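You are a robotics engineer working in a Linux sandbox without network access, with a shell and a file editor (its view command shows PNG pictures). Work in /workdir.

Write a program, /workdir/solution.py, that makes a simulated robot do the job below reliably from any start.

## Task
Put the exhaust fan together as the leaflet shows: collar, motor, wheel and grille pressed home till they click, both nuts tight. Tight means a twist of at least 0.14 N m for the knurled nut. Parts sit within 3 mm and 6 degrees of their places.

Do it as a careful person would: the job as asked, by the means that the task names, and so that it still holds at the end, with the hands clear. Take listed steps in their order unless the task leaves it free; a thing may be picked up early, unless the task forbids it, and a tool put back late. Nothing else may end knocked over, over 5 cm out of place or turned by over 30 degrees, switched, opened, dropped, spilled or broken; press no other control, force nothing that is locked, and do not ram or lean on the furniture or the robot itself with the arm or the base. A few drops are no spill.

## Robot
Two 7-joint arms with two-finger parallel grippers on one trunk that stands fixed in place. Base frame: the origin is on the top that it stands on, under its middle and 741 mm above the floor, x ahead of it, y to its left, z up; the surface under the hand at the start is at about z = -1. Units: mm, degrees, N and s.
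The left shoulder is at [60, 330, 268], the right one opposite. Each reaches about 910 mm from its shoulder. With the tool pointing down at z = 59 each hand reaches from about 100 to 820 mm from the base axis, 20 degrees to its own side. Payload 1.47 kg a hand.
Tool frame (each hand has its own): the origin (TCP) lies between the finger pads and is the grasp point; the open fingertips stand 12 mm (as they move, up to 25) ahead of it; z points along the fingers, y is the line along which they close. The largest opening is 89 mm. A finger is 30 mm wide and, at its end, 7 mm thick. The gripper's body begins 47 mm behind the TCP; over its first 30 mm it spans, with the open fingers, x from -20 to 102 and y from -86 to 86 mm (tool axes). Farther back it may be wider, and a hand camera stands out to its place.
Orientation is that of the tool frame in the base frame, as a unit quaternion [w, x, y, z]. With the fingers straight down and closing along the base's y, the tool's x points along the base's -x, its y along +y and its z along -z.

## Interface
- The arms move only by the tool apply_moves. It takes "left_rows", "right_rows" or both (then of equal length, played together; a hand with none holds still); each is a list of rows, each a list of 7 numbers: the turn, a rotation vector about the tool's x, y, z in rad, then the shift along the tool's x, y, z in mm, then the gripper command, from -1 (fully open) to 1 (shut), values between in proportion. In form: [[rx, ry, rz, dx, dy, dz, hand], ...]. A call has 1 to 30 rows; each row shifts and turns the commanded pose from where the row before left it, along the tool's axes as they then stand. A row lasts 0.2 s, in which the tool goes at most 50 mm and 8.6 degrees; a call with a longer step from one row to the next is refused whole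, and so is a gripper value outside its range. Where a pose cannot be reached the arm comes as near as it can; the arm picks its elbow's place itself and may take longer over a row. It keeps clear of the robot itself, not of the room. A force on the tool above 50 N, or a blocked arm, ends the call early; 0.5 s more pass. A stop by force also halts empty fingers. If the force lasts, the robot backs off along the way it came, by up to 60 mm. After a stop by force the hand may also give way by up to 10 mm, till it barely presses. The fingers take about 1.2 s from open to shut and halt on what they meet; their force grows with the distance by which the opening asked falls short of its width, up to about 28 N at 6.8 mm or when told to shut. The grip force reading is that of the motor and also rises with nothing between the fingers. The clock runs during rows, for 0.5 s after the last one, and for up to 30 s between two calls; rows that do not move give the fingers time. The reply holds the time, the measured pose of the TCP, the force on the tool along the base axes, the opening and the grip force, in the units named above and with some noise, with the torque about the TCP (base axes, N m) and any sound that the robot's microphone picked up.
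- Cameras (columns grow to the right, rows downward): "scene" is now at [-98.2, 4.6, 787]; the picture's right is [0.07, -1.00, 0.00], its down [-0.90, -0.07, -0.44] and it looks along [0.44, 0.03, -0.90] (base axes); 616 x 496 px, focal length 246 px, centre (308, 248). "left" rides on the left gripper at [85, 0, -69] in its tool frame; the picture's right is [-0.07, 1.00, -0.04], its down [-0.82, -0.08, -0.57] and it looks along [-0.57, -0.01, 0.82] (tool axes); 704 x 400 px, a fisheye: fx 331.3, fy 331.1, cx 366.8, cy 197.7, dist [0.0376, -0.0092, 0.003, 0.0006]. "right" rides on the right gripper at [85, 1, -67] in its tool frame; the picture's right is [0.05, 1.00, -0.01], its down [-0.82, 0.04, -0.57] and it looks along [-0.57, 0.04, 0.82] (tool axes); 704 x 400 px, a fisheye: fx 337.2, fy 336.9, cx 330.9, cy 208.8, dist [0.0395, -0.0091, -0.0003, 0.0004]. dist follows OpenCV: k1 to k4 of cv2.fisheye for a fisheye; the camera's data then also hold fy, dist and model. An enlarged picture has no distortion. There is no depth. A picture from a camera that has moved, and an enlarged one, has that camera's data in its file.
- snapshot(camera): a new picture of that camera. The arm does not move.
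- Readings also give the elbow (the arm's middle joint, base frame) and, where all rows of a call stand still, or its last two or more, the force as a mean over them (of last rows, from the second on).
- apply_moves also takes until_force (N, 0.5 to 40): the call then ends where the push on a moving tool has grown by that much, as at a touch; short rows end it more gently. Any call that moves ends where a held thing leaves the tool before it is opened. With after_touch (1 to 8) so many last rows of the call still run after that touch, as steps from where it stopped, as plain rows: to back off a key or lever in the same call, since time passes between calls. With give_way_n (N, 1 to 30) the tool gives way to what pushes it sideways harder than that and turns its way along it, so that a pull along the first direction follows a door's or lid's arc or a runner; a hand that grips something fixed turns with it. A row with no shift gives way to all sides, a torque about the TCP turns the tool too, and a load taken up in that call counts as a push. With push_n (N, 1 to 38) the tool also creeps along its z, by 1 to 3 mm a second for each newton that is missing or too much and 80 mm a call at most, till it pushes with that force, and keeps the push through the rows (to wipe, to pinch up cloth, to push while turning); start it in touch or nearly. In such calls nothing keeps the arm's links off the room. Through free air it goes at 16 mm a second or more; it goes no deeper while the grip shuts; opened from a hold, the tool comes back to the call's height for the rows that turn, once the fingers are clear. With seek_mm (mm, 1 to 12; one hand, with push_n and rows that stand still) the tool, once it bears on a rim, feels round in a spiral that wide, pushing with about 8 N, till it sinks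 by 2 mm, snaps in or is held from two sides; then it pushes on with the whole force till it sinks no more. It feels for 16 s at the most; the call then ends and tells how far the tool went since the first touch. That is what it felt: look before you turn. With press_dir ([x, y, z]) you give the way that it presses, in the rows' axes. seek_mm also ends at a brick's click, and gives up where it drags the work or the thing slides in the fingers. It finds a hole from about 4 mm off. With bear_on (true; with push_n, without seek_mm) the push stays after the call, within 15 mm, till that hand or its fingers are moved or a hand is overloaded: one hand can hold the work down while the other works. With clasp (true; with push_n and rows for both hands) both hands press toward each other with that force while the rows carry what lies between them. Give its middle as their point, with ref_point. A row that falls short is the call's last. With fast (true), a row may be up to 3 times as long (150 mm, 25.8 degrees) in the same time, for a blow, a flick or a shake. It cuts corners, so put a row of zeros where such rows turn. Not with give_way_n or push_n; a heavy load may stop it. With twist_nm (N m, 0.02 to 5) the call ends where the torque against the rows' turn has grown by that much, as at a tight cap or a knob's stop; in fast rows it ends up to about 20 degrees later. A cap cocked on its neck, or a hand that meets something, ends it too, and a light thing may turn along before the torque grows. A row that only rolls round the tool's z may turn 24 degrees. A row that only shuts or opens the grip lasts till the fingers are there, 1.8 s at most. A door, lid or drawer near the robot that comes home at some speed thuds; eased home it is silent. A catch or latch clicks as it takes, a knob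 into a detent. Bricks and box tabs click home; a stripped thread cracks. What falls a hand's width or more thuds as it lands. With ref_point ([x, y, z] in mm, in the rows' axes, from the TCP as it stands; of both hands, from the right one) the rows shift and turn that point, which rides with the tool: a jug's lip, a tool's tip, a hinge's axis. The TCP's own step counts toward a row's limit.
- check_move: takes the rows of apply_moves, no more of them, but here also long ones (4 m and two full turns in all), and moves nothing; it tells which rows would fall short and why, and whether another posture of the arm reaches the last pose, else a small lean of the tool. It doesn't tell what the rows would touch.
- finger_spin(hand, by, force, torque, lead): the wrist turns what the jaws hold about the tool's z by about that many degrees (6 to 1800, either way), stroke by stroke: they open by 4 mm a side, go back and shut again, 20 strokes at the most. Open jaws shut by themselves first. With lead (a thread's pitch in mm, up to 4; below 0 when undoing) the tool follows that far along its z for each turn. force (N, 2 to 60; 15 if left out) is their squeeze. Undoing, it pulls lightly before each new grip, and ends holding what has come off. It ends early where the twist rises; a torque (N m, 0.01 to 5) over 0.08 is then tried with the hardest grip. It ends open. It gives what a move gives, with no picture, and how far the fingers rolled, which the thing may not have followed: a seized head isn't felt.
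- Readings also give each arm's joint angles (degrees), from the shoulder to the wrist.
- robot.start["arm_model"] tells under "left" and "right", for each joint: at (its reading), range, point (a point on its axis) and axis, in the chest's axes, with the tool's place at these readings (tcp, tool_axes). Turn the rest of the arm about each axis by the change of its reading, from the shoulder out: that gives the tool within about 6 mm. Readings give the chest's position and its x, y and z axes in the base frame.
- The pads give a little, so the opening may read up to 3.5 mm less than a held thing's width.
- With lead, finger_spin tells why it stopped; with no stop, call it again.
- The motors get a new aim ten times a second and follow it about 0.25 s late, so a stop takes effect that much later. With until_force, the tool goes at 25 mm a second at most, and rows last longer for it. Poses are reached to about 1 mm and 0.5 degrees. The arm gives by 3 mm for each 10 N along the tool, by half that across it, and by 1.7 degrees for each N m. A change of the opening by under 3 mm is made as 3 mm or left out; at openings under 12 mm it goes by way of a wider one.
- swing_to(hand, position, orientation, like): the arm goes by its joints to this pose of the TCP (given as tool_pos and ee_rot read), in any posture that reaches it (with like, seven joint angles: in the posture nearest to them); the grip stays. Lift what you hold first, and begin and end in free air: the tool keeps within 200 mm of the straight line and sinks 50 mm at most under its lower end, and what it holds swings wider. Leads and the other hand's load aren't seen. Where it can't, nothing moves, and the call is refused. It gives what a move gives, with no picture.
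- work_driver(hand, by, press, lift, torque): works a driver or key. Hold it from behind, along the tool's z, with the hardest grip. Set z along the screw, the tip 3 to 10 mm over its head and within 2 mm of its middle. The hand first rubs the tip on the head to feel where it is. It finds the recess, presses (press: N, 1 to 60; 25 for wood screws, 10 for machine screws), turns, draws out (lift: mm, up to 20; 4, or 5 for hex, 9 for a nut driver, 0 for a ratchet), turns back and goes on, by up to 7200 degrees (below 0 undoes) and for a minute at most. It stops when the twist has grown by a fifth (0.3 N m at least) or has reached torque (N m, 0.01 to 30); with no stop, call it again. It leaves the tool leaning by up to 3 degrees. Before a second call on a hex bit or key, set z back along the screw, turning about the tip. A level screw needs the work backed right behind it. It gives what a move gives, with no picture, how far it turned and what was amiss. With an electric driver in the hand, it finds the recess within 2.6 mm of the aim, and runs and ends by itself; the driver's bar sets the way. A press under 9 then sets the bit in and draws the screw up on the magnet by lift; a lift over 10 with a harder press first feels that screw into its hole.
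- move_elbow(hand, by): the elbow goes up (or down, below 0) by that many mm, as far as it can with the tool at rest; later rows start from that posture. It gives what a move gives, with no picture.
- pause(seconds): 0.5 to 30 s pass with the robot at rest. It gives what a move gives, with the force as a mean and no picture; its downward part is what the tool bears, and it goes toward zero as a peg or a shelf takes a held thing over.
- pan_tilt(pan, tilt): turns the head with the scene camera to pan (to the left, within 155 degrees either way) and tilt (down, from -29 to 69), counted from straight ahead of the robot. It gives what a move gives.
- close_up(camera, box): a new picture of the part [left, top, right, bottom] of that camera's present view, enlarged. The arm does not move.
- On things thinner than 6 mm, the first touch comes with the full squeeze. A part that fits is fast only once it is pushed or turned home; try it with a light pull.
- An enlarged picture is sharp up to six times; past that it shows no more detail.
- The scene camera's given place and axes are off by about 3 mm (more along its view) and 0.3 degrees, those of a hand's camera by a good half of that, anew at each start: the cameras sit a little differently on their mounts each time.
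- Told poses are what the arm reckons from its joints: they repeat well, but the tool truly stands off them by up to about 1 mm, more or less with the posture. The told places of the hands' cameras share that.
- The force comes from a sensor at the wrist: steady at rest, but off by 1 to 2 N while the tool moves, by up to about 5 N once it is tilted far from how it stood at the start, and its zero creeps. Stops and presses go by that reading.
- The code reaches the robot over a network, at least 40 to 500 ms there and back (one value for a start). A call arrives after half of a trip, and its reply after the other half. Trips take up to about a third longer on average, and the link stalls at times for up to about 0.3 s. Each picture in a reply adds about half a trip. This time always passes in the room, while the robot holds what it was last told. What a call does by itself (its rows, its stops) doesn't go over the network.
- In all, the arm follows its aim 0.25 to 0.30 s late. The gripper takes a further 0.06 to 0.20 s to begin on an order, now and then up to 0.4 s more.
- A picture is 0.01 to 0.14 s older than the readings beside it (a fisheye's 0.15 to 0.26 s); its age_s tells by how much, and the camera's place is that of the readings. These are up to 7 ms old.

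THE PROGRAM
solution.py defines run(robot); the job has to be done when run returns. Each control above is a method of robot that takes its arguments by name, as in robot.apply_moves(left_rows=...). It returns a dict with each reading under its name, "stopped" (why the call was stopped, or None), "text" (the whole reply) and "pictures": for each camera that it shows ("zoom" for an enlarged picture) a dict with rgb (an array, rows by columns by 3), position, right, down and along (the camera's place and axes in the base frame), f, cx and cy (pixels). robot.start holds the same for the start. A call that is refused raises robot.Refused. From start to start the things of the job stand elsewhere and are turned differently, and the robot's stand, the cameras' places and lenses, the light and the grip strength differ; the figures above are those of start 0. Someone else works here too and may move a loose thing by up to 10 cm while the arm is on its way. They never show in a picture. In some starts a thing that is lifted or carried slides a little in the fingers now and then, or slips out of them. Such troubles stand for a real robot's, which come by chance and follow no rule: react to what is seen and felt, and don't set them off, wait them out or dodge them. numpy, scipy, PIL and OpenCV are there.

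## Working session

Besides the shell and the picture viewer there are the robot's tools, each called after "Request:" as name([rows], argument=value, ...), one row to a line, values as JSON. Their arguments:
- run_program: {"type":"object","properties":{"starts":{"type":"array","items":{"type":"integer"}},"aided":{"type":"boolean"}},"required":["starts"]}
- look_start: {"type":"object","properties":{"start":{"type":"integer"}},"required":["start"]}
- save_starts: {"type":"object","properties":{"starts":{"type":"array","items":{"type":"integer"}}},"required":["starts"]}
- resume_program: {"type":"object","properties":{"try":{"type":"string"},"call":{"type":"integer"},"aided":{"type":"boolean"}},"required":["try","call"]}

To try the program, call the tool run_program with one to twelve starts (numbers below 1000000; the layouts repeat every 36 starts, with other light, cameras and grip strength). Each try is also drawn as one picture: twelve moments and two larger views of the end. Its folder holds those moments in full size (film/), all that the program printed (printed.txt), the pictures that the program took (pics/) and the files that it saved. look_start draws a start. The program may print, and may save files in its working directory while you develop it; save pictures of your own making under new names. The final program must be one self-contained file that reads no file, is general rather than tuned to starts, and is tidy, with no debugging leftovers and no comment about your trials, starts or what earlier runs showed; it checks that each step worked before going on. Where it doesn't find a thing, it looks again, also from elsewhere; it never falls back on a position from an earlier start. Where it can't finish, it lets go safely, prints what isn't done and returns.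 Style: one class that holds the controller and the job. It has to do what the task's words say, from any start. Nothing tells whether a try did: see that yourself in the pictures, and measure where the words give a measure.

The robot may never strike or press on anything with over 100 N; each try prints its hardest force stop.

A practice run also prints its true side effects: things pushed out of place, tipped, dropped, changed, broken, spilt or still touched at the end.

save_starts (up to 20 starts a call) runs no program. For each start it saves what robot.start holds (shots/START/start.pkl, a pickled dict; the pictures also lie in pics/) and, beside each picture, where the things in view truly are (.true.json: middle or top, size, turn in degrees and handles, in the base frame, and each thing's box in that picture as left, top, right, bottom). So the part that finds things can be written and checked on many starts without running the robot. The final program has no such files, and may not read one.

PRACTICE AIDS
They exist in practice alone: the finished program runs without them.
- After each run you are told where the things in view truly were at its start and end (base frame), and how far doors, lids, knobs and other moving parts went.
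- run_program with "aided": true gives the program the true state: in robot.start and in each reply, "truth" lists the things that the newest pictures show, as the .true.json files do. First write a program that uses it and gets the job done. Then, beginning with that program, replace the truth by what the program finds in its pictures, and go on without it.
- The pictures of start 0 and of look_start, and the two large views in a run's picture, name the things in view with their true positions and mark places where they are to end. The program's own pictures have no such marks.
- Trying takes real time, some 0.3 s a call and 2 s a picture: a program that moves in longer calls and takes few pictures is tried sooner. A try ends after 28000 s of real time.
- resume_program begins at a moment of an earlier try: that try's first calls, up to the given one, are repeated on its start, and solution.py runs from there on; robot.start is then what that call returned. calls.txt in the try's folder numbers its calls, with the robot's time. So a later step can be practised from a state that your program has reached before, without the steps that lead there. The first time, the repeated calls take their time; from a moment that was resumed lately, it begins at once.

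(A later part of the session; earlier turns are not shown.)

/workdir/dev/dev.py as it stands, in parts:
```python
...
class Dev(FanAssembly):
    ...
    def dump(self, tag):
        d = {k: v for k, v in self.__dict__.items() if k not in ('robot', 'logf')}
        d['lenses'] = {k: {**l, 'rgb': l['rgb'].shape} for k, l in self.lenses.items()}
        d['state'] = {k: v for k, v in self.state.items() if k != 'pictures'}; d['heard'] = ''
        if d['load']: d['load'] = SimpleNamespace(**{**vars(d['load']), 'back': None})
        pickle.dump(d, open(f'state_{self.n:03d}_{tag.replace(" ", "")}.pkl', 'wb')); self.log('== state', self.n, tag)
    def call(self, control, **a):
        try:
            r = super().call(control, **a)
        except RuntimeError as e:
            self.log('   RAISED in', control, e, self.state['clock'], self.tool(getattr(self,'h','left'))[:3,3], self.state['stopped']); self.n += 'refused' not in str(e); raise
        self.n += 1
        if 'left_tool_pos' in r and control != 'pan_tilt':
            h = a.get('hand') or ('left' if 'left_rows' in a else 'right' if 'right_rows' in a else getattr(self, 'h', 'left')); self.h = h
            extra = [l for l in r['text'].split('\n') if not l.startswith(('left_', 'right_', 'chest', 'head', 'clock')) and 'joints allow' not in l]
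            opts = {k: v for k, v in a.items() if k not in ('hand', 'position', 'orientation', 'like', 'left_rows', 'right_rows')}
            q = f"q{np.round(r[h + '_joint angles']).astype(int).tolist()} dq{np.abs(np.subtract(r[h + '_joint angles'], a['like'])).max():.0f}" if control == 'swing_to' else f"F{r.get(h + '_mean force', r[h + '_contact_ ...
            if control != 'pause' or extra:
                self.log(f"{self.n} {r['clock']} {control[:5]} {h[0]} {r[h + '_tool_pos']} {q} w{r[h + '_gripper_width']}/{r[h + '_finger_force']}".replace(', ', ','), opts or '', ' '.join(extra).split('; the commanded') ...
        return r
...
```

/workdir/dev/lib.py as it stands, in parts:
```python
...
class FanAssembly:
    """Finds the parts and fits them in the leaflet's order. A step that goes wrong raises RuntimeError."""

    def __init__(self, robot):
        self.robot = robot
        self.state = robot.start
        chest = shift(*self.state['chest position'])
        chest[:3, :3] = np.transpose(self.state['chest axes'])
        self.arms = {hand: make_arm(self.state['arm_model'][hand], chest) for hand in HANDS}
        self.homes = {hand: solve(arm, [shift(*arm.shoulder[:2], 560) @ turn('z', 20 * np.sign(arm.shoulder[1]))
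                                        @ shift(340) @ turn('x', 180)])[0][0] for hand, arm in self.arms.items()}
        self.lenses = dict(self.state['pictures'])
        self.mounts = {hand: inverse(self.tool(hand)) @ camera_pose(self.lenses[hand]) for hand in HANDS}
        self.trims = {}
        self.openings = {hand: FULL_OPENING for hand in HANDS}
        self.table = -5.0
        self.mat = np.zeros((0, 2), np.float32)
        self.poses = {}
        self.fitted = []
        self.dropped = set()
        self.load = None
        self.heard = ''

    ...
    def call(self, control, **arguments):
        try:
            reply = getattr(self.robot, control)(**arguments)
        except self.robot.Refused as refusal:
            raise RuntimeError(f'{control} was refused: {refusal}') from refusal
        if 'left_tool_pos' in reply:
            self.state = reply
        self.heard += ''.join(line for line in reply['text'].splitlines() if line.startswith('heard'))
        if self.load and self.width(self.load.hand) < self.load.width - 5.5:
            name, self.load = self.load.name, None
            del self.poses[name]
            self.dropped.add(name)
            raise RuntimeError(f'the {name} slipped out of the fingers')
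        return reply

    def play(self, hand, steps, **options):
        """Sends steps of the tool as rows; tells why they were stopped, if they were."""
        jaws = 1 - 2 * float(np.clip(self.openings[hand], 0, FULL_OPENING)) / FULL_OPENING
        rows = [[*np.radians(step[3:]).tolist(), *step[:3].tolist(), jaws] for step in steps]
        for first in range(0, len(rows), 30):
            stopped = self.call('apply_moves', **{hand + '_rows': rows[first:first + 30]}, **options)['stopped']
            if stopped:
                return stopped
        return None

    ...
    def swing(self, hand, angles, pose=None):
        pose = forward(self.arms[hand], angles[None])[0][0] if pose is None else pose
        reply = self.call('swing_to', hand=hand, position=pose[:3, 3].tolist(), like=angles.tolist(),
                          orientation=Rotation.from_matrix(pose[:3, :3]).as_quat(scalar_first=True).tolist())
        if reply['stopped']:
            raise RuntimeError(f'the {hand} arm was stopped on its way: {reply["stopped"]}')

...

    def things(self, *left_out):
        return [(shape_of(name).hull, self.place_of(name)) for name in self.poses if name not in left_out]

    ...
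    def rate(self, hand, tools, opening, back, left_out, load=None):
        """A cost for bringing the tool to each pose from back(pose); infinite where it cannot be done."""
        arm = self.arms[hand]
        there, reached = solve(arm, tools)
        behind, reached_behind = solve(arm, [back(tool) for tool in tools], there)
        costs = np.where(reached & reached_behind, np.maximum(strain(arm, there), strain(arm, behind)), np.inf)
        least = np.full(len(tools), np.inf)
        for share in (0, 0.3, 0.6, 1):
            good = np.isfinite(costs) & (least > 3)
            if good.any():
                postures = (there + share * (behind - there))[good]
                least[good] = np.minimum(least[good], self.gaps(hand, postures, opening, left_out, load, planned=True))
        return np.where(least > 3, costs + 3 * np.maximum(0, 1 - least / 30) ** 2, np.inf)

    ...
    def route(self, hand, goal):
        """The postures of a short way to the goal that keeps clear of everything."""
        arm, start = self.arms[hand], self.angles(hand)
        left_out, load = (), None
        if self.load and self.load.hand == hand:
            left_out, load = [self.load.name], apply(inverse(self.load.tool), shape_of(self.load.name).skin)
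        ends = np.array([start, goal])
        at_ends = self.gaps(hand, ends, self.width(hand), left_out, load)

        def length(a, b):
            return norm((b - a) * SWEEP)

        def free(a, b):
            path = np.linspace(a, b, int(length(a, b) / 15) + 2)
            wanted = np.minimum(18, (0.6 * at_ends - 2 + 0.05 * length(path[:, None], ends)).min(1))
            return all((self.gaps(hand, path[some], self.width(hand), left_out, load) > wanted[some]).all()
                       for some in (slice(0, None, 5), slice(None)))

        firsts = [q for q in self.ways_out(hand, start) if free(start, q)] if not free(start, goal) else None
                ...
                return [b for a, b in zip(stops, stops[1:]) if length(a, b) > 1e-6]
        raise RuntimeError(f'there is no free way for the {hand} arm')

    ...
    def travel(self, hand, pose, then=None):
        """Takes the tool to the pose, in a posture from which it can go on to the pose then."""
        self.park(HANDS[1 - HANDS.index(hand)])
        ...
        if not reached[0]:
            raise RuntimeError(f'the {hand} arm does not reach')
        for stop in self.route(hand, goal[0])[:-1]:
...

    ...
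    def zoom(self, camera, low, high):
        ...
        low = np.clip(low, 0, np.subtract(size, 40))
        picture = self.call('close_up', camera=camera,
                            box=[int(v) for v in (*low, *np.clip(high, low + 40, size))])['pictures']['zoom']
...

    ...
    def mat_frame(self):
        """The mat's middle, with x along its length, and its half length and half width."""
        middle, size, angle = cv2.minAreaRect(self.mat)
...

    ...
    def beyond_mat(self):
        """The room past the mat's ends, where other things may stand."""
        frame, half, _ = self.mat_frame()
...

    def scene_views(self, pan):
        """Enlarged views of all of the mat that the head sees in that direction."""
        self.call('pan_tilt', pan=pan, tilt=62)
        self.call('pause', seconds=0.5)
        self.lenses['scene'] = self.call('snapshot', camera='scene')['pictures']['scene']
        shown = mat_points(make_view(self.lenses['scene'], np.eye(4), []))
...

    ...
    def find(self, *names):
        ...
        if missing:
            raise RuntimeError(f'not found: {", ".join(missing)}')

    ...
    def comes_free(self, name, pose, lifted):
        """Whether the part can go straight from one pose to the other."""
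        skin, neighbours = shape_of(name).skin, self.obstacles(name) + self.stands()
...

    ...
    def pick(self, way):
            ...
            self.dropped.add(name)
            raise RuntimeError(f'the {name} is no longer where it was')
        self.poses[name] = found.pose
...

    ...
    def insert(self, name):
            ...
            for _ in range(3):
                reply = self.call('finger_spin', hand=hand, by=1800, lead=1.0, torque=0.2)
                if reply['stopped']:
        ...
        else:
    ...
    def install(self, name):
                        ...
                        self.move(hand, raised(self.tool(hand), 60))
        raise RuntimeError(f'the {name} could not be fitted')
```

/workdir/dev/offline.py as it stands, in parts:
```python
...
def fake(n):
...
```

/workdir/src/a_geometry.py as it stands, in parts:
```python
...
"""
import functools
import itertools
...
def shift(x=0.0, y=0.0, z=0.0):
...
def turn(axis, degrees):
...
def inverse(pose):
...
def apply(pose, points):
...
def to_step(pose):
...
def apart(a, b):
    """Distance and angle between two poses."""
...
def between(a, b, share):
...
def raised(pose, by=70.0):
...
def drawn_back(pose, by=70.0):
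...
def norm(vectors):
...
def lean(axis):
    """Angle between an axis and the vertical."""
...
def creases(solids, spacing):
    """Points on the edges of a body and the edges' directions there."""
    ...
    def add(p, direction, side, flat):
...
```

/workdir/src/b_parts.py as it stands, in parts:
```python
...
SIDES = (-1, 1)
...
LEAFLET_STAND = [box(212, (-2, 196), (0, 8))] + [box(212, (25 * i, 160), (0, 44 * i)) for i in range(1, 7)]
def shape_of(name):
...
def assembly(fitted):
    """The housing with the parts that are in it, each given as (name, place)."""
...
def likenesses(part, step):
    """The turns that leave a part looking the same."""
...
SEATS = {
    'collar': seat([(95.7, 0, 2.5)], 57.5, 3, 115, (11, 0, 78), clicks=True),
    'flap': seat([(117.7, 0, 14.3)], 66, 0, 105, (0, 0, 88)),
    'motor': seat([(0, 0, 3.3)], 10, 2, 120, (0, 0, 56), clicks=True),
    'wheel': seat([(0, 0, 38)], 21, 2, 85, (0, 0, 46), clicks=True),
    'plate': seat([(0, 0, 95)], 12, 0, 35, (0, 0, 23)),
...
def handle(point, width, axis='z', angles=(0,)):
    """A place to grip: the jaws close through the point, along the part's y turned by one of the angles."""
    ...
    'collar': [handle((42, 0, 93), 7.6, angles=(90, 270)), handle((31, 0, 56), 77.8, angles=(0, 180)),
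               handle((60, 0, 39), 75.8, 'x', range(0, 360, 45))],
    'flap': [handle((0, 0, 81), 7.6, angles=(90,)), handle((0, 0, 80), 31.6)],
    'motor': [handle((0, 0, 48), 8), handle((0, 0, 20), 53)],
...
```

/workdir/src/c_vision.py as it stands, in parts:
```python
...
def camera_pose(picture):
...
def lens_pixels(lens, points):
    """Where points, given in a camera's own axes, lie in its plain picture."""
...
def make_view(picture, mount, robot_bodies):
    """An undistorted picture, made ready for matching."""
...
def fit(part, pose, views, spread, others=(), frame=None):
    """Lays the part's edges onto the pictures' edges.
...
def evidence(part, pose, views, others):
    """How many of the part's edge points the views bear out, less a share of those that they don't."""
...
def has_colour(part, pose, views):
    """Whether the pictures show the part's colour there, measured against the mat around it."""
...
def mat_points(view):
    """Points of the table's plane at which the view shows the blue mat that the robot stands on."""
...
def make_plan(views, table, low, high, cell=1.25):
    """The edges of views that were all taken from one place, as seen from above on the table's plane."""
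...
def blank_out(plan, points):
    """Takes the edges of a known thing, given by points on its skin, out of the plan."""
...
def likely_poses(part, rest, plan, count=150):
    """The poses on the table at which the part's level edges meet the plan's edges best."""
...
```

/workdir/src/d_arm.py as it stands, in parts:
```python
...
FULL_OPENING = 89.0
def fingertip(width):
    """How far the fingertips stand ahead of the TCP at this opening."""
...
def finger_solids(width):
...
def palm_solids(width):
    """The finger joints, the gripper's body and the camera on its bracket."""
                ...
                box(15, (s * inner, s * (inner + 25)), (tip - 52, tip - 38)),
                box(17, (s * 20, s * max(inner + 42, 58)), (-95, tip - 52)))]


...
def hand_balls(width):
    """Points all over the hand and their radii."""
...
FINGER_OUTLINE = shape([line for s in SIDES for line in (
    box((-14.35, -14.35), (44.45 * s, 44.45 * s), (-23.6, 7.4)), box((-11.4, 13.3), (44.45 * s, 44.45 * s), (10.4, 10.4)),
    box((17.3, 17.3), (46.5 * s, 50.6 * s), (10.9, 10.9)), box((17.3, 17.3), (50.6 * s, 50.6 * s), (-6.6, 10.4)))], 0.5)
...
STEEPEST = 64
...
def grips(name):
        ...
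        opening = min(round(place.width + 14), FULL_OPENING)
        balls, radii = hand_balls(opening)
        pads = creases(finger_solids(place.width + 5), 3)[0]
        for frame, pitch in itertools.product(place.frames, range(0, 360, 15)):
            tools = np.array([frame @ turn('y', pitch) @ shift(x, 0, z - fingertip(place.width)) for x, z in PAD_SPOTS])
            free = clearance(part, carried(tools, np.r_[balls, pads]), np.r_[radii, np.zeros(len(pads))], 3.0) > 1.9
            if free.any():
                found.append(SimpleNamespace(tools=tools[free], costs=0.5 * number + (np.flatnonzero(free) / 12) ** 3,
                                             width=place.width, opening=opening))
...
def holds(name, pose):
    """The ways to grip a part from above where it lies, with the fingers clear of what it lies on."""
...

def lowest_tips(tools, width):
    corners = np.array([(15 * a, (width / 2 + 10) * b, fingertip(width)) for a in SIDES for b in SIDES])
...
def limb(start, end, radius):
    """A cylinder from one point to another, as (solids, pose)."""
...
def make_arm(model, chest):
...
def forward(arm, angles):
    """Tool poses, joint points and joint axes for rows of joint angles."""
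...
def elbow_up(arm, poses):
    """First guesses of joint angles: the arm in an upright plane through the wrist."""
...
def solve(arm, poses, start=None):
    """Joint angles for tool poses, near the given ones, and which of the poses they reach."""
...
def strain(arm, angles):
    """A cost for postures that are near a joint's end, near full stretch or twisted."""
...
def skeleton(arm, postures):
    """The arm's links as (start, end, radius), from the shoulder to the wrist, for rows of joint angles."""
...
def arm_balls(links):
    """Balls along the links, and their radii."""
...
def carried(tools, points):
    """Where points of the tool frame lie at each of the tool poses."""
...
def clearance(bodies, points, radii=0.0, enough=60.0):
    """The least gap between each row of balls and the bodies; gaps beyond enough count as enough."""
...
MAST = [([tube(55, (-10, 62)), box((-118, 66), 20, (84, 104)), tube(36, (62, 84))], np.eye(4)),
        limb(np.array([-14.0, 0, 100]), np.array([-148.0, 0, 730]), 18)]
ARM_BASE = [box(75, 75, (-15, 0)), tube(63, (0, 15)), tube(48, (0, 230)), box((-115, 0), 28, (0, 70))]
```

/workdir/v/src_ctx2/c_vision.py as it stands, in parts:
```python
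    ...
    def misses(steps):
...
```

```bash
cd /workdir && python3 - <<'E'
s=open('src/b_parts.py').read()
s=s.replace('''               handle((60, 0, 39), 75.8, 'x', range(0, 360, 45))],
    'flap': [handle((0, 0, 81), 7.6, angles=(90,)), handle((0, 0, 80), 31.6)],''','''               handle((26, 0, 22), 77.8, angles=(0, 180)), handle((60, 0, 39), 75.8, 'x', (45, 135, 225, 315))]
    + [handle((14, 24 * s, 39), 78, 'x', (90, 270)) for s in SIDES],
    'flap': [handle((0, 0, 81), 7.6, angles=(90,)), handle((0, 0, 80), 31.6), handle((0, 0, 68), 75.6)],''')
open('src/b_parts.py','w').write(s)
s=open('src/d_arm.py').read()
s=s.replace('''                box(17, (s * 20, s * max(inner + 42, 58)), (-95, tip - 52)))]''','''                box(17, (s * (inner + 12), s * max(inner + 42, 58)), (-95, tip - 52)))]''')
s=s.replace('''        balls, radii = hand_balls(opening)
        pads = creases(finger_solids(place.width + 5), 3)[0]
''','''        hand = np.r_[hand_balls(opening)[0], creases(finger_solids(place.width + 5) + palm_solids(opening)[:1], 3)[0]]
''')
s=s.replace("clearance(part, carried(tools, np.r_[balls, pads]), np.r_[radii, np.zeros(len(pads))], 3.0) > 1.9","clearance(part, carried(tools, hand), 1.9 + 3 * (hand[:, 2] < -45), 1.0) > 0")
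s=s.replace("costs=0.5 * number +","costs=0.5 * min(number, 3) +")
open('src/d_arm.py','w').write(s)
E
python3 -m dev.t2 | head -11
cat > src/e_job.py <<'E'


# ---------------------------------------------------------------- the controller and the job

HANDS = ('left', 'right')
THINGS = ('housing', 'grille', 'plate', 'leaflet', 'wheel', 'collar', 'block', 'flap', 'motor', 'nut 1', 'nut 2')
COVERS = ('plate', 'grille')
LEVEL = 0.05
MAT_LENGTH = 1200
TUCKED = np.array([0, -25, 0, 66, 0, 139, 0])
SWEEP = np.array([8, 8, 8, 7, 4, 4, 2])
NUT_PITCH = 1.0
NUT_TORQUE = 0.22


def other(hand):
    return HANDS[1 - HANDS.index(hand)]


def cheapest(options):
    return min((option for option in options if np.isfinite(option.cost)), key=lambda option: option.cost, default=None)


def changed(record, **values):
    return SimpleNamespace(**{**vars(record), **values})


class FanAssembly:
    """Finds the parts and fits them in the leaflet's order. A step that goes wrong raises RuntimeError."""

    def __init__(self, robot):
        self.robot = robot
        self.state = robot.start
        chest = shift(*self.state['chest position'])
        chest[:3, :3] = np.transpose(self.state['chest axes'])
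        self.arms = {hand: make_arm(self.state['arm_model'][hand], chest) for hand in HANDS}
        self.homes = {hand: solve(arm, [shift(*arm.shoulder[:2], 560) @ turn('z', 20 * np.sign(arm.shoulder[1]))
                                        @ shift(340) @ turn('x', 180)])[0][0] for hand, arm in self.arms.items()}
        self.lenses = dict(self.state['pictures'])
        self.mounts = {hand: inverse(self.tool(hand)) @ camera_pose(self.lenses[hand]) for hand in HANDS}
        self.trims = {}
        self.openings = {hand: FULL_OPENING for hand in HANDS}
        self.table = -5.0
        self.mat = np.zeros((0, 2), np.float32)
        self.pan = None
        self.poses = {}
        self.measured = set()
        self.last_seen = {}
        self.fitted = {}
        self.misses = []
        self.load = None
        self.heard = ''

    def note(self, *what):
        pass

    def dump(self, tag):
        pass

    # ------------------------------------------------------------ readings and moves

    def tool(self, hand):
        pose = shift(*self.state[hand + '_tool_pos'])
        pose[:3, :3] = Rotation.from_quat(self.state[hand + '_ee_rot'], scalar_first=True).as_matrix()
        return pose

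    def angles(self, hand):
        return np.array(self.state[hand + '_joint angles'])

    def width(self, hand):
        return self.state[hand + '_gripper_width']

    def call(self, control, **arguments):
        try:
            reply = getattr(self.robot, control)(**arguments)
        except self.robot.Refused as refusal:
            raise RuntimeError(f'{control} was refused: {refusal}') from refusal
        if 'left_tool_pos' in reply:
            self.state = reply
        self.heard += ''.join(line for line in reply['text'].splitlines() if line.startswith('heard'))
        if self.load:
            name = self.load.name
            self.poses[name] = self.tool(self.load.hand) @ inverse(self.load.tool)
            if self.width(self.load.hand) < self.load.width - 5.5 or 'left the tool' in (reply.get('stopped') or ''):
                self.load = None
                self.lose(name, 'slipped out of the fingers')
        return reply

    def forget(self, name):
        self.last_seen[name] = self.poses.pop(name)
        self.measured.discard(name)

    def lose(self, name, how):
        self.forget(name)
        raise RuntimeError(f'the {name} {how}')

    def play(self, hand, steps, **options):
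        """Sends steps of the tool as rows; tells why they were stopped, if they were."""
        jaws = 1 - 2 * float(np.clip(self.openings[hand], 0, FULL_OPENING)) / FULL_OPENING
        rows = [[*np.radians(step[3:]).tolist(), *step[:3].tolist(), jaws] for step in steps]
        for first in range(0, len(rows), 30):
            stopped = self.call('apply_moves', **{hand + '_rows': rows[first:first + 30]}, **options)['stopped']
            if stopped:
                return stopped
        return None

    def move(self, hand, *poses, stride=20.0, **options):
        """Takes the tool along straight lines through the poses; tells how far short of the last it ended."""
        track = [self.tool(hand)]
        for pose in poses:
            start = track[-1]
            far, turned = apart(start, pose)
            count = int(max(far / stride, turned / 6)) + 1
            track += [between(start, pose, (i + 1) / count) for i in range(count)]
        self.play(hand, [to_step(inverse(a) @ b) for a, b in zip(track, track[1:] + track[-1:])], **options)
        return apart(self.tool(hand), poses[-1])[0]

    def push_down(self, hand, force, **options):
        self.play(hand, np.zeros((6, 6)), push_n=force, press_dir=(-self.tool(hand)[2, :3]).tolist(), **options)

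    def grip(self, hand, opening):
        self.openings[hand] = opening
        self.play(hand, np.zeros((1, 6)))
        return self.width(hand)

    def swing(self, hand, angles, pose=None):
        pose = forward(self.arms[hand], angles[None])[0][0] if pose is None else pose
        reply = self.call('swing_to', hand=hand, position=pose[:3, 3].tolist(), like=angles.tolist(),
                          orientation=Rotation.from_matrix(pose[:3, :3]).as_quat(scalar_first=True).tolist())
        if reply['stopped']:
            raise RuntimeError(f'the {hand} arm was stopped on its way: {reply["stopped"]}')

    # ------------------------------------------------------------ room to move

    def limbs(self, hand, posture, berth=0):
        return [limb(a[0], b[0], radius + berth) for a, b, radius in skeleton(self.arms[hand], posture[None])]

    def stands(self):
        return MAST + [(ARM_BASE, shift(*arm.shoulder[:2])) for arm in self.arms.values()]

    def shape(self, name):
        return assembly(tuple(self.fitted.items())) if name == 'housing' else shape_of(name)

    def things(self, left_out=None):
        return [(self.shape(name).hull, pose) for name, pose in self.poses.items() if name != left_out]

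    def obstacles(self, left_out=None):
        found = self.things(left_out)
        if 'leaflet' in self.poses:
            found.append((LEAFLET_STAND, self.poses['leaflet'] @ turn('x', -60)))
        return found

    def mat_frame(self):
        """The mat's middle, with x along its length, and its half length and half width."""
        middle, size, angle = cv2.minAreaRect(self.mat)
        return shift(*middle) @ turn('z', angle + 90 * (size[1] > size[0])), max(size) / 2, min(size) / 2

    def inside_mat(self, points):
        """How far the points lie inside the mat's edges."""
        frame, *half = self.mat_frame()
        return (half - np.abs(apply(inverse(frame), points)[..., :2])).min(-1)

    def beyond_mat(self):
        """The room past the mat's ends, where other things may stand."""
        frame, half, _ = self.mat_frame()
        edge = max(half, MAT_LENGTH - half) + 70
        return [([box((edge * s, 2000 * s), 2000, (-100, 480))], frame) for s in SIDES]

    def gauge(self, hand, idle, opening, left_out=None, load=None):
        """A function that gives, for postures, the least gap that arm, hand and load leave to all else."""
        arm = self.arms[hand]
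        around = self.obstacles(left_out) + self.limbs(other(hand), idle, berth=15) + [
            (finger_solids(FULL_OPENING) + palm_solids(FULL_OPENING), forward(self.arms[other(hand)], idle[None])[0][0])]
        table, beyond = [([box(3000, 3000, (-500, 0))], shift(z=self.table))], self.beyond_mat()
        points, radii = hand_balls(round(opening))
        if load is not None:
            points, radii = np.r_[points, load], np.r_[radii, np.full(len(load), 0.1)]

        def gaps(postures):
            balls, links = carried(forward(arm, postures)[0], points), skeleton(arm, postures)
            shoulder, girth = arm_balls(links[:2])
            return np.minimum.reduce([clearance(around + self.stands() + beyond, balls, radii),
                                      clearance(table, balls[:, radii > 0], radii[radii > 0]),
                                      clearance(beyond, *arm_balls(links[9:])),
                                      clearance(around + MAST + table, *arm_balls(links)),
                                      (norm(balls[:, ::9, None] - shoulder[:, None]) - girth - 15).min((1, 2))])
        return gaps

    def rate(self, hand, tools, opening, back, left_out=None):
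        """A cost for bringing the tool to each pose from back(pose); infinite where it cannot be done."""
        arm, gaps = self.arms[hand], self.gauge(hand, self.homes[other(hand)], opening, left_out)
        tools = np.array(tools).reshape(-1, 4, 4)
        good = (lean(-tools[:, :3, 2].T) < STEEPEST) & (norm(drawn_back(tools, 247)[:, :3, 3] - arm.shoulder) < 730)
        postures, worst, least = elbow_up(arm, tools), np.zeros(len(tools)), np.full(len(tools), np.inf)
        for share in (0, 1, 0.25, 0.55):
            if good.any():
                postures[good], good[good] = solve(arm, (tools + share * (back(tools) - tools))[good], postures[good])
            if good.any():
                worst, least[good] = np.maximum(worst, strain(arm, postures)), np.minimum(least[good], gaps(postures[good]))
                good &= least > 1.4
        costs = worst + 3 * np.maximum(0, 1 - least / 30) ** 2 + (lean(-tools[:, :3, 2].T) / 45) ** 2
        for missed in (pose for by, pose in self.misses if by == hand):
            costs += 4 * np.exp(-(norm(tools[:, :3, 3] - missed[:3, 3]) / 70) ** 2
                                - ((tools[:, :3, :3] - missed[:3, :3]) ** 2).sum((1, 2)))
        return np.where(good, costs, np.inf)

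    def ways_out(self, hand, posture):
        """Postures over which the arm may leave this one: with the tool raised, drawn toward home or tucked in."""
        arm, home = self.arms[hand], self.homes[hand]
        tool = forward(arm, posture[None])[0][0]
        aside = [np.zeros(2)] + [130 * turn('z', angle)[:2, 0] for angle in range(0, 360, 60)]
        lifted, reached = solve(arm, [shift(*xy, z) @ tool for z in (50, 140) for xy in aside], posture)
        but_turns = np.array([0, 1, 0, 1, 1, 1, 0])
        pulls = (home - posture) * but_turns, (home - posture) * [1, 1, 1, 1, 1, 1, 0], (TUCKED - posture) * but_turns
        return [posture, *lifted[reached], *(posture + share * pull for share in (0.25, 0.5, 1) for pull in pulls)]

    def route(self, hand, goal):
        """The postures of a short way to the goal that keeps clear of everything."""
        start, load = self.angles(hand), {}
        if self.load and self.load.hand == hand:
            load = {'left_out': self.load.name, 'load': apply(inverse(self.load.tool), shape_of(self.load.name).skin)}
        gaps = self.gauge(hand, self.angles(other(hand)), self.width(hand), **load)
        ends = np.array([start, goal])
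        at_ends = gaps(ends)

        def length(a, b):
            return norm((b - a) * SWEEP)

        def free(a, b):
            path = np.linspace(a, b, int(length(a, b) / 20) + 2)
            wanted = np.minimum(berth, (0.6 * at_ends - 2 + berth / 300 * length(path[:, None], ends)).min(1))
            return all((gaps(path[some]) > wanted[some]).all() for some in (slice(0, None, 5), slice(None)))

        for berth in (30, 14):
            firsts, lasts = [start], [goal]
            if not free(start, goal):
                firsts = [posture for posture in self.ways_out(hand, start) if free(start, posture)]
                lasts = [posture for posture in self.ways_out(hand, goal) if free(posture, goal)]
            for first, last in sorted(itertools.product(firsts, lasts),
                                      key=lambda pair: length(start, pair[0]) + length(*pair) + length(pair[1], goal)):
                if free(first, last):
                    legs = int(max(abs((last - first)[[0, 2]].sum()) / 70, np.abs(last - first).max() / 120)) + 1
                    stops = [start, *np.linspace(first, last, legs + 1), goal]
                    return [b for a, b in zip(stops, stops[1:]) if length(a, b) > 1e-6]
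        raise RuntimeError(f'there is no free way for the {hand} arm')

    def park(self, *hands):
        for hand in hands:
            if np.abs(self.angles(hand) - self.homes[hand]).max() > 12 and not (self.load and self.load.hand == hand):
                for stop in self.route(hand, self.homes[hand]):
                    self.swing(hand, stop)

    def travel(self, hand, pose, then):
        """Takes the tool to the pose, in a posture from which it can go on to the pose then."""
        self.park(other(hand))
        self.misses.append((hand, then))
        goal, reached = solve(self.arms[hand], [pose], solve(self.arms[hand], [then])[0])
        if not reached[0]:
            raise RuntimeError(f'the {hand} arm does not reach')
        stops = self.route(hand, goal[0])
        for stop in stops[:-1]:
            self.swing(hand, stop)
        self.swing(hand, goal[0], pose)
        self.misses.pop()

    # ------------------------------------------------------------ looking

    def zoom(self, camera, low, high):
        size = self.lenses[camera]['rgb'].shape[1::-1]
        low = np.clip(low, 0, np.subtract(size, 40))
        picture = self.call('close_up', camera=camera,
                            box=[int(v) for v in (*low, *np.clip(high, low + 40, size))])['pictures']['zoom']
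        bodies = self.stands()
        for hand in HANDS:
            palm = palm_solids(self.width(hand))
            bodies += self.limbs(hand, self.angles(hand))[:8 if hand == camera else None]
            bodies.append((finger_solids(self.width(hand)) + (palm[:2] + palm[4:] if hand == camera else palm),
                           self.tool(hand)))
        return make_view(picture, self.trims.get(camera, np.eye(4)), bodies)

    def pixels(self, camera, points):
        eye = self.tool(camera) @ self.mounts[camera] if camera in HANDS else camera_pose(self.lenses[camera])
        return lens_pixels(self.lenses[camera], apply(inverse(eye), points))

    def look(self, camera, *names, margin=20):
        """An enlarged view of the things, taken once the arm has settled."""
        self.call('pause', seconds=0.5)
        pixels = self.pixels(camera, np.concatenate([apply(self.poses[n], self.shape(n).skin) for n in names]))
        if camera in HANDS:
            middle = np.array([self.lenses[camera]['cx'], self.lenses[camera]['cy']])
            pixels = np.clip(pixels, middle - [235, 200], middle + [235, 130])
        return self.zoom(camera, pixels.min(0) - margin, pixels.max(0) + margin)

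    def wide_view(self, hand):
        middle = self.lenses[hand]['cx']
        return self.zoom(hand, (middle - 200, 0), (middle + 200, 380))

    def scene_views(self, pan):
        """Enlarged views of all of the mat that the head sees in that direction."""
        if pan != self.pan:
            self.call('pan_tilt', pan=pan, tilt=62)
            self.call('pause', seconds=0.5)
            self.pan, self.lenses['scene'] = pan, self.call('snapshot', camera='scene')['pictures']['scene']
        shown = mat_points(make_view(self.lenses['scene'], np.eye(4), []))
        if not len(shown):
            return []
        self.mat = cv2.convexHull(np.r_[self.mat, shown])[:, 0]
        pixels = self.pixels('scene', np.concatenate([np.c_[shown, np.full(len(shown), z)] for z in (0, 100)]))
        low, tile = pixels.min(0), np.ptp(pixels, axis=0) / (3, 2)
        return [self.zoom('scene', low + tile * at - 3, low + tile * at + tile + 3) for at in np.ndindex(3, 2)]

    def outlooks(self):
        """Groups of views of the mat, each from one place; the later ones are taken only if they are asked for."""
        yield self.scene_views(0)
        for hand in HANDS:
            yield [self.wide_view(hand)]

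    def guesses(self, name, views):
        """Poses at which the views may show the thing, each with how far off it may be."""
        part, others = self.shape(name), self.things()
        if name == 'flap' and 'block' in self.poses:
            yield raised(self.poses['block'], 8), (3, 3, 2, 1, 1, 2)
        corners = cv2.boxPoints(cv2.minAreaRect(self.mat))
        plan = make_plan(views, self.table, corners.min(0) - 150, corners.max(0) + 150)
        for known, pose in self.poses.items():
            blank_out(plan, apply(pose, self.shape(known).skin))
        at_first = part.rests[1:2] if name in ('collar', 'leaflet', 'flap') else part.rests[:1]
        for rest in part.rests if name in self.last_seen else at_first:
            likely = (pose for pose in likely_poses(part, rest, plan)
                      if self.inside_mat(apply(pose, part.middle)) > -20
                      and all(norm(apply(pose, part.middle) - at[:3, 3]) > 22 for _, at in others)
                      and clearance(others + self.stands(), apply(pose, part.skin)[None])[0] > -9
                      and has_colour(part, pose, views))
            for pose in itertools.islice(likely, 5):
                yield pose, (4, 4, 3, LEVEL, LEVEL, 4)

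    def search(self, name, outlooks):
        """Looks for a thing, from one place after another till it is sure."""
        part, others, best = self.shape(name), self.things(), SimpleNamespace(merit=0.45, pose=None)
        for views in outlooks:
            for pose, spread in self.guesses(name, views) if views else ():
                found = fit(part, pose, views, spread, others)
                if name == 'housing':
                    twins = [found.pose @ turn('z', angle) for angle in range(0, 360, 90)]
                    found = fit(part, max(twins, key=lambda p: evidence(part, p, views, others)), views, spread, others)
                found.merit = found.score * min(1, 0.5 + found.seen)
                self.note('search', name, found)
                best = max(best, found, key=lambda entry: entry.merit)
                if best.merit > 0.66:
                    return best.pose
        return best.pose

    def survey(self):
        """Checks that the things still lie where they were, and finds those whose place is not known."""
        self.park(*HANDS)
        names = [name for name in THINGS if name not in self.fitted and not (self.load and self.load.name == name)]
        first, *outlooks = itertools.tee(self.outlooks(), len(names) + 1)
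        views = next(first)
        for name in [name for name in names if name in self.poses]:
            found = fit(self.shape(name), self.poses[name], views, (4, 4, 3, LEVEL, LEVEL, 2), self.things(name))
            if found.seen > 0.5 and found.score < 0.45:
                self.note('search', name, found)
                self.forget(name)
        for name, outlook in zip(names, outlooks):
            if name not in self.poses and (pose := self.search(name, outlook)) is not None:
                self.poses[name] = pose
        missing = [name for name in names if name not in self.poses]
        if missing:
            raise RuntimeError(f'not found: {", ".join(missing)}')

    def measure(self, name, view, spread):
        """Learns the exact place of a thing from a hand's view."""
        found = fit(self.shape(name), self.poses[name], [view], spread, self.things(name))
        self.note('measure', name, found, view)
        if found.seen > 0.1 and found.score < 0.45:
            self.lose(name, 'is no longer where it was')
        if found.score >= 0.45:
            self.poses[name] = found.pose
            self.measured.add(name)

    def measure_housing(self, hand):
        self.measure('housing', self.look(hand, 'housing'),
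                     (2, 2, 1, LEVEL, LEVEL, 1) if 'housing' in self.measured else (5, 5, 3, LEVEL, LEVEL, 2))
        self.table = self.poses['housing'][2, 3]

    def measure_load(self):
        """Learns how the part sits in the fingers; it may have slid between them."""
        name, hand = self.load.name, self.load.hand
        view, pads = self.look(hand, name, margin=35), self.tool(hand) @ shift(z=fingertip(self.load.width) - 8)
        tries = []
        for slide in (1.5, 5, 11):
            tries.append(fit(shape_of(name), self.poses[name], [view], (slide, 0.2, slide, 0.2, 1.3 * slide, 0.2), frame=pads))
            if tries[-1].score > 0.72:
                break
        found = max(tries, key=lambda entry: entry.score)
        self.note('load', name, found, view)
        if found.score < 0.4:
            raise RuntimeError(f'the {name} sits askew in the fingers')
        self.poses[name], self.load.tool = found.pose, inverse(found.pose) @ self.tool(hand)

    def get_ready(self):
        """Raises the arms out of the way, and learns from their fingers how the hands' cameras sit."""
        for hand in HANDS:
            views = []
            for step in (lambda: self.move(hand, raised(self.tool(hand), 100)), lambda: self.swing(hand, self.homes[hand])):
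                step()
                pixels = self.pixels(hand, apply(self.tool(hand), FINGER_OUTLINE.points))
                view = self.zoom(hand, pixels.min(0) - 35, pixels.max(0) + 35)
                views.append(changed(view, pose=self.mounts[hand], robot=[]))
            found = fit(FINGER_OUTLINE, np.eye(4), views, (2.5, 2.5, 2.8, 0.15, 0.15, 0.15), frame=self.mounts[hand])
            self.note('trim', found.score, to_step(found.pose))
            if found.score > 0.5:
                self.trims[hand] = inverse(found.pose @ self.mounts[hand]) @ self.mounts[hand]

    # ------------------------------------------------------------ choosing how to take a part

    def comes_free(self, name, pose, lifted):
        """Whether the part can go straight from one pose to the other."""
        skin, neighbours = shape_of(name).skin, self.obstacles(name) + self.stands()
        gaps = clearance(neighbours, np.linspace(apply(pose, skin), apply(lifted, skin), 6), enough=5.0)
        return gaps.min() > gaps[0] - 1.5

    def ways_to_take(self, name, poses):
        """The hands and holds that can take the part at any of the poses, the easiest first."""
        ways, choices = [], [hold for pose in poses for hold in holds(name, pose)]
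        for hand, opening in itertools.product(HANDS, {hold.opening for hold in choices}):
            group = [hold for hold in choices if hold.opening == opening]
            for back in (raised, drawn_back):
                costs = self.rate(hand, [hold.pose @ hold.tool for hold in group], opening, back, name)
                ways += [changed(hold, hand=hand, back=back, cost=hold.cost + cost) for hold, cost in zip(group, costs)
                         if np.isfinite(cost) and (back is raised or self.comes_free(
                             name, hold.pose, back(hold.pose @ hold.tool) @ inverse(hold.tool)))]
                group = [hold for hold, cost in zip(group, costs) if cost > 4]
        return sorted(ways, key=lambda way: way.cost)

    def best_place(self, way, poses, lift):
        """Of poses for the held part, the one that the hand reaches most easily from above."""
        costs = self.rate(way.hand, poses @ way.tool, min(way.width + 7, FULL_OPENING),
                          lambda tools: raised(tools, lift), way.name)
        return SimpleNamespace(cost=costs.min(), pose=poses[np.argmin(costs)])

    def open_places(self, name):
        """The poses in the housing's frame at which the part counts as fitted."""
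        return np.concatenate([shift(*place) @ likenesses(shape_of(name), 30)
                               for place in SEATS[name].places if place not in self.fitted.values()])

    def best_seat(self, way):
        """The part's easiest place for that hold, and how far above it the hand has to let go."""
        place, housing = SEATS[way.name], self.poses['housing']
        for height in np.arange(place.loose, max(place.entry - 25, place.loose + 1), 15):
            best = self.best_place(way, raised(housing @ self.open_places(way.name), height), place.clear - height)
            if np.isfinite(best.cost):
                break
        return SimpleNamespace(cost=1.5 * best.cost + height / 15, height=height,
                               pose=inverse(housing) @ raised(best.pose, -height))

    def direct_ways(self, ways, known):
        """The ways with the cost of fitting the part added; known keeps those costs by hand and kind of hold."""
        for way in ways:
            if (way.hand, way.kind) not in known:
                known[way.hand, way.kind] = self.best_seat(way).cost
        return [changed(way, cost=way.cost + known[way.hand, way.kind]) for way in ways]

    def free_spots(self, name, hand):
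        """Free places on the mat that this hand and the one nearest to the housing reach well, the best first."""
        radius = shape_of(name).radius
        ticks = np.arange(-900.0, 900.0, 20.0)
        spots = np.stack(np.meshgrid(ticks, ticks, [self.table]), -1).reshape(-1, 3)
        spots = spots[self.inside_mat(spots) > 0.7 * radius + 20]
        room = clearance(self.obstacles(name) + self.stands(), spots[:, None], enough=300.0) - radius
        goal = self.poses.get('housing', self.poses[name])[:3, 3]
        shoulders = self.arms[hand].shoulder, min((arm.shoulder for arm in self.arms.values()), key=lambda s: norm(s - goal))
        costs = ((norm(spots - self.poses[name][:3, 3]) + norm(spots - goal)) / 700
                 + 6 * np.maximum(0, 1 - room / 80) ** 2 + 2 * np.maximum(0, 1 - self.inside_mat(spots) / 250) ** 2
                 + sum(weight * ((norm(spots[:, :2] - shoulder[:2]) - 430) / 200) ** 4
                       for weight, shoulder in zip((1, 0.5), shoulders)))
        costs[room < 8] = np.inf
        while np.isfinite(costs).any():
            spot = spots[np.argmin(costs)]
            costs[norm(spots - spot) < 100] = np.inf
            yield spot

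    def relay_way(self, name, ways, known):
        """A way to take the part, with a target: a pose on the mat from which it is easier to go on."""
        part, options = shape_of(name), []
        upright = part.rests[0] if name != 'flap' else None
        for rank, hand, rest in itertools.product(range(5), HANDS, part.rests[name == 'flap':]):
            if rank > 1 and cheapest(options) or options and cheapest(options).cost < 3 + 3 * rank:
                break
            suited = {way.kind: way for way in ways[::-1] if way.hand == hand and can_rest(way, rest)}
            spot = next(itertools.islice(self.free_spots(name, hand), rank, None), None) if suited else None
            if spot is None:
                continue
            twins = likenesses(part, 30) if rest is upright else np.eye(4)[None]
            for yaw in range(0, 360 // len(twins), 30):
                target = shift(*spot) @ turn('z', yaw) @ rest
                option = cheapest(changed(way, target=target, cost=way.cost + self.best_place(way, target @ twins, 70).cost)
                                  for way in sorted(suited.values(), key=lambda way: way.cost)[:5])
                if option:
                    onward = self.ways_to_take(name, [target])
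                    righting = [changed(way, cost=way.cost + 10) for way in onward
                                if upright is not None and rest is not upright and can_rest(way, upright)]
                    if then := cheapest(self.direct_ways(onward, known) + righting):
                        options.append(changed(option, cost=option.cost + then.cost))
        return cheapest(options)

    def plan(self, name):
        """How to take the part; with a target where it first has to be put down there."""
        ways, known = self.ways_to_take(name, [self.poses[name]]), {}
        direct = cheapest(changed(way, target=None) for way in self.direct_ways(ways, known))
        if direct and direct.cost < ways[0].cost + 6:
            return direct
        relay = self.relay_way(name, ways, known)
        if direct and not (relay and relay.cost + 3 < direct.cost):
            return direct
        if not relay:
            raise RuntimeError(f'no hand can take the {name} so that it can be fitted')
        return relay

    # ------------------------------------------------------------ handling parts

    def pick(self, way):
        name, hand = way.name, way.hand
        self.travel(hand, way.back(way.pose @ way.tool), then=way.pose @ way.tool)
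        self.grip(hand, way.opening)
        self.measure(name, self.look(hand, name, margin=35), (5, 5, 3, 1, 1, 4))
        tool = self.poses[name] @ way.tool
        short = self.move(hand, way.back(tool, 55), tool, until_force=6)
        if short > 3:
            self.misses.append((hand, tool))
            raise RuntimeError(f'the fingers did not get to the {name}')
        if abs(self.grip(hand, 0) - way.width + 1) > 3.5:
            self.misses.append((hand, tool))
            self.grip(hand, way.opening)
            self.lose(name, 'was not between the fingers')
        self.load = changed(way, tries=0)
        self.move(hand, way.back(tool), stride=10)

    def let_go(self, opening):
        hand, self.load = self.load.hand, None
        self.grip(hand, opening)
        self.move(hand, raised(self.tool(hand), 80), stride=12)

    def put_down(self, poses):
        """Sets the held part on the mat, at whichever of the poses is easiest."""
        hand, best = self.load.hand, self.best_place(self.load, poses, 70)
        if not np.isfinite(best.cost):
            return False
        self.travel(hand, raised(best.pose @ self.load.tool, 50), then=best.pose @ self.load.tool)
        with contextlib.suppress(RuntimeError):
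            self.measure_load()
        if self.load:
            down = best.pose @ self.load.tool
            self.move(hand, raised(down, 35), raised(down, -6), stride=4, until_force=3)
            self.let_go(self.load.opening)
        return True

    def set_aside(self):
        """Frees the hand by putting its part down anywhere, in any way that it can lie."""
        name, hand = self.load.name, self.load.hand
        rests = [rest for rest in shape_of(name).rests if can_rest(self.load, rest)] or shape_of(name).rests
        for spot in itertools.islice(self.free_spots(name, hand), 8):
            if self.put_down(np.array([shift(*spot) @ turn('z', yaw) @ rest for rest in rests for yaw in range(0, 360, 30)])):
                return
        raise RuntimeError(f'there is no room to put the {name} down')

    def fetch(self, name):
        """Gets the part into a hand that can fit it."""
        for _ in range(4):
            way = self.plan(name)
            self.note('PLAN', name, way.hand, way.width, way.kind, round(way.cost, 1), way.target is not None)
            self.pick(way)
            if way.target is None:
                return
            if not self.put_down(way.target @ likenesses(shape_of(name), 30)):
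                self.set_aside()
            if name not in self.poses:
                break
        raise RuntimeError(f'the {name} is not in hand')

    def insert(self, name):
        """Lowers the held part into its guide and lets go of it."""
        hand, place = self.load.hand, SEATS[name]
        self.load.tries += 1
        chosen = self.best_seat(self.load)
        if not np.isfinite(chosen.cost):
            raise RuntimeError(f'the {name} cannot be fitted as it is held')

        def over(height, out=0.0):
            return self.poses['housing'] @ shift(out, 0, height) @ chosen.pose @ self.load.tool

        def left():
            self.note('left', to_step(inverse(self.poses['housing'] @ chosen.pose) @ self.poses[name]))
            return self.tool(hand)[2, 3] - over(0)[2, 3]

        out = 4 * (name == 'collar')
        self.travel(hand, over(place.clear, out), then=over(chosen.height))
        self.measure_load()
        if name in COVERS:
            found = fit(self.shape('housing'), self.poses['housing'], [self.look('scene', 'housing', margin=5)],
                        (4, 4, 3, LEVEL, LEVEL, 1), self.things('housing'))
            self.note('search', 'housing', found)
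            if found.seen > 0.2 and found.score < 0.3:
                self.lose('housing', 'is no longer where it was')
        else:
            self.measure_housing(hand)
        if self.move(hand, over(place.clear, out), over(place.entry + 14, out), until_force=6) > 4:
            self.misses.append((hand, over(0)))
            raise RuntimeError(f'the {name} did not get down to its place')
        self.measure_load()
        self.move(hand, over(place.entry + 5), over(chosen.height - 3), stride=3.5, until_force=4)
        if left() > chosen.height + 2:
            self.push_down(hand, 8, **{'seek_mm': 3} if left() > place.entry - 3 else {})
        if left() > max(place.entry - 3, 0.5 * (place.entry + place.loose)):
            raise RuntimeError(f'the {name} did not go into its guide')
        self.let_go(self.load.width + 7)
        self.inspect(name, hand)

    def inspect(self, name, hand):
        if name not in COVERS:
            self.measure_housing(hand)
        self.measure(name, self.look(hand, name), (1.5, 1.5, 2 + self.seating(name).height, 1.5, 1.5, 1))

    def seating(self, name):
        """How the part stands to the nearest of its places: how high above it, and whether it is in its guide."""
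        within = inverse(self.poses['housing']) @ self.poses[name]
        nearest = min(self.open_places(name), key=lambda place: sum(apart(place, within)))
        off = inverse(nearest) @ within
        turned = apart(nearest, within)[1] if shape_of(name).repeat else lean(off[:3, 2])
        return SimpleNamespace(place=tuple(nearest[:3, 3]), height=max(off[2, 3], 0),
                               guided=norm(off[:2, 3]) < 4 and turned < 7 and -4 < off[2, 3] < SEATS[name].entry - 1.5)

    def best_hand(self, tools, opening, left_out):
        """The hand that reaches one of the tool poses most easily from above, with the cost of each pose."""
        rated = [SimpleNamespace(hand=hand, costs=self.rate(hand, tools, opening, raised, left_out)) for hand in HANDS]
        return [changed(entry, tool=tools[np.argmin(entry.costs)],
                        cost=entry.costs.min() + apart(self.tool(entry.hand), tools[0])[0] / 300) for entry in rated]

    def press(self, name):
        """Presses the part home with the shut fingertips."""
        place, seating = SEATS[name], self.seating(name)
        top = self.poses['housing'] @ shift(*np.add(seating.place, place.top))
        tools = [top @ turn('z', yaw) @ turn('y', 180 + tilt) @ shift(-13 * np.sign(tilt), 0, -fingertip(0))
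                 for yaw in range(0, 360, 30) for tilt in (0, -20, 20, -40, 40)]
        best = cheapest(self.best_hand(tools, 0, name))
        if not best:
            raise RuntimeError(f'no hand reaches to press the {name}')
        hand = best.hand
        self.travel(hand, raised(best.tool, 70 + seating.height), then=best.tool)
        self.grip(hand, 0)
        self.move(hand, raised(best.tool, seating.height + 12), stride=12)
        if self.move(hand, raised(best.tool, -4), stride=3, until_force=6) < seating.height + 9:
            for force in (12, 18, 24, 30, 34, 38) if place.clicks else (7,):
                if 'snap' not in self.heard:
                    self.push_down(hand, force)
        self.move(hand, raised(best.tool, 80), stride=12)
        self.poses[name] = raised(self.poses[name], -seating.height / 2)
        self.inspect(name, hand)

    def tighten(self, name):
        """Screws down the nut that sits on its stud."""
        hold = cheapest(hold for hold in holds(name, np.eye(4)) if lean(-hold.tool[:3, 2]) < 1)
        stud = self.poses['housing'] @ shift(*self.seating(name).place) @ shift(z=self.seating(name).height + 1)
        best = cheapest(self.best_hand(stud @ likenesses(shape_of(name), 30) @ hold.tool, hold.opening, name))
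        if not best:
            raise RuntimeError(f'no hand reaches to turn the {name}')
        hand = best.hand
        self.travel(hand, raised(best.tool), then=best.tool)
        self.grip(hand, hold.opening)
        self.measure(name, self.look(hand, name), (1.5, 1.5, 1.5, 1.5, 1.5, 1))
        tool = shift(*(apply(self.poses[name], (0, 0, 3)) - stud[:3, 3])[:2]) @ best.tool
        if self.move(hand, raised(tool, 40), tool, until_force=6) > 3:
            self.misses.append((hand, tool))
            raise RuntimeError(f'the fingers did not get to the {name}')
        for _ in range(5):
            stopped = self.call('finger_spin', hand=hand, by=1800, lead=NUT_PITCH, torque=NUT_TORQUE)['stopped']
            if stopped:
                break
        self.move(hand, raised(self.tool(hand), 80), stride=12)
        self.inspect(name, hand)
        if 'torque asked for' not in (stopped or ''):
            raise RuntimeError(f'the {name} did not come tight')

    def fasten(self, name):
        """Brings the part from its guide to its place, and checks that it is there."""
        if not self.seating(name).guided:
            raise RuntimeError(f'the {name} is not in its guide')
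        if name.startswith('nut'):
            self.tighten(name)
        elif self.seating(name).height > 2.2 or SEATS[name].clicks and 'snap' not in self.heard:
            self.press(name)
        seating = self.seating(name)
        self.note('REL', name, to_step(inverse(self.poses['housing']) @ self.poses[name]))
        if not seating.guided or seating.height > 2.8:
            raise RuntimeError(f'the {name} is not down in its place')
        if SEATS[name].clicks and 'snap' not in self.heard:
            raise RuntimeError(f'the {name} has not clicked')
        self.fitted[name] = seating.place
        del self.poses[name]

    def back_off(self):
        for hand in HANDS:
            if self.tool(hand)[2, 3] < 220:
                self.move(hand, raised(self.tool(hand), 70), until_force=15)

    # ------------------------------------------------------------ the job

    def install(self, name):
        self.heard, self.misses = '', []
        for attempt in range(10):
            try:
                if attempt:
                    self.back_off()
                if self.load and (self.load.tries != 1 or name in COVERS and 'housing' not in self.measured):
                    self.set_aside()
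                self.dump(f'{name}_{attempt}')
                self.survey()
                if self.load or not self.seating(name).guided:
                    if not self.load:
                        self.fetch(name)
                    self.insert(name)
                return self.fasten(name)
            except RuntimeError as trouble:
                print(f'Trying again, as {trouble}.')
                self.note('TROUBLE', trouble)
        raise RuntimeError(f'the {name} could not be fitted')

    def run(self):
        try:
            self.get_ready()
            for name in SEATS:
                self.install(name)
            self.park(*HANDS)
            print('The fan is assembled.')
        except RuntimeError as trouble:
            print(f'Stopped, as {trouble}. Not done: {", ".join(name for name in SEATS if name not in self.fitted)}.')
E
sed -i 's/^import functools/import contextlib\nimport functools/' src/a_geometry.py
python3 - <<'E'
s=open('/workdir/src/d_arm.py').read()
s=s.replace('''def lowest_tips(tools, width):''','''def can_rest(hold, rest):
    """Whether a part that is held so can be set down in that way of lying."""
    tool = rest @ hold.tool
    return lean(-tool[:3, 2]) < STEEPEST and abs(tool[2, 1]) < 0.2 and lowest_tips(tool[None], hold.width)[0] > -5


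def lowest_tips(tools, width):''')
open('/workdir/src/d_arm.py','w').write(s)
E
cat > dev/t_plan.py <<'E'
from dev.offline import *
for n in sys.argv[1:]:
    j,P,j.table=fake(int(n)); j.poses=P; out=[]; t0=time.time()
    if 'housing' not in P: print(n,'no housing'); continue
    for name in SEATS:
        s=''
        if name in P:
          try:
            for _ in range(4):
                w=j.plan(name); s+=f"{w.hand[0]}{w.width:.0f}/{lean(-(w.pose@w.tool)[:3,2]):.0f}({w.cost:.0f})"
                if w.target is None: break
                P[name]=w.target; s+='>'
            P[name]=P['housing']@j.best_seat(w).pose
          except RuntimeError as e: s+='FAIL'+str(len(j.ways_to_take(name,[P[name]])))
        if name not in P or 'FAIL' in s: P[name]=P['housing']@j.open_places(name)[0]
        def stop(*a,**k): raise KeyError
        j.travel=stop
        try:
            if name[:3]=='nut': j.tighten(name)
            elif SEATS[name].clicks: j.press(name)
        except KeyError: pass
        except RuntimeError: s+='!NOFASTEN'
        j.fitted[name]=j.seating(name).place; del P[name]; out.append(name[:2]+':'+s)
    print(n,*out,f'{time.time()-t0:.0f}s',flush=True)
E
export OMP_NUM_THREADS=1; python3 -m dev.t_plan 0 1 2 & python3 -m dev.t_plan 3 20 16; wait
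```

```text
collar 190 1.6
  rest 0 32 8/0>0:0,11 8/15>15:0,8 8/30>30:6,8 8/45>45:6,8 8/60>60:6,8 78/0>0:0,14 78/15>15:0,14 78/30>30:5,11 78/45>45:0,14 78/60>60:0,14
3 co:l78/30(5)>l8/15(1) fl:l8/15(4) mo:r8/15(1) wh:l24/0(2) pl:r13/0(1) nu:l23/0(3) nu:r23/0(3) gr:l36/0(1) 22s
0 co:r78/45(5)>r8/0(1) fl:r8/15(4) mo:l8/15(1) wh:l24/15(2) pl:l13/0(0) nu:l23/0(3) nu:r23/0(3) gr:l36/0(1) 27s
20 co:l78/45(5)>r8/0(1) fl:r8/0(3) mo:l8/15(1) wh:r24/15(2) pl:r13/0(0) nu:r23/15(3) nu:l23/30(6) gr:l36/0(1) 28s
1 co:l78/15(12)>r78/30(5)>l8/0(2) fl:r8/0(4) mo:r8/15(1) wh:r24/30(3) pl:r13/0(1) nu:FAIL0 nu:r23/45(14) gr:l36/0(1) 52s
16 co:l78/0(7)>r78/45(6) fl:r8/0(5) mo:r8/15(2) wh:l24/30(3) pl:l13/0(1) nu:l23/0(3) nu:r23/0(3) gr:r36/60(7) 46s
2 co:l78/30(4)>l8/0(0) fl:r8/15(4) mo:FAIL0 wh:r24/30(3) pl:r13/0(1) nu:l23/0(3) nu:r23/15(5) gr:l36/0(1) 35sTraceback (most recent call last):
  File "<frozen runpy>", line 203, in _run_module_as_main
  File "<frozen runpy>", line 88, in _run_code
  File "/workdir/dev/t2.py", line 6, in <module>
    for h in H: D.setdefault((h.width,round(lean(-(r@h.tool)[:3,2])),round(lean(-h.tool[:3,2]))),PAD_SPOTS[int(round(((g[h.kind[0]].costs[h.kind[1]]-.5*[x.width for x in HANDLES[n]].index(h.width))**(1/3))*12))])
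                                                                                                 ~~~~~~~~~^^^^^^^^^^^^^^^^^^^^^^^^^^^^^^^^^^^^^^^^^^^^^^^^^^^^^^^^^^^^^^^^^^^^^^^^^^^^^^^^^^^^^^^^^^^^^^^^^^^^^^^^^
IndexError: list index out of range
```

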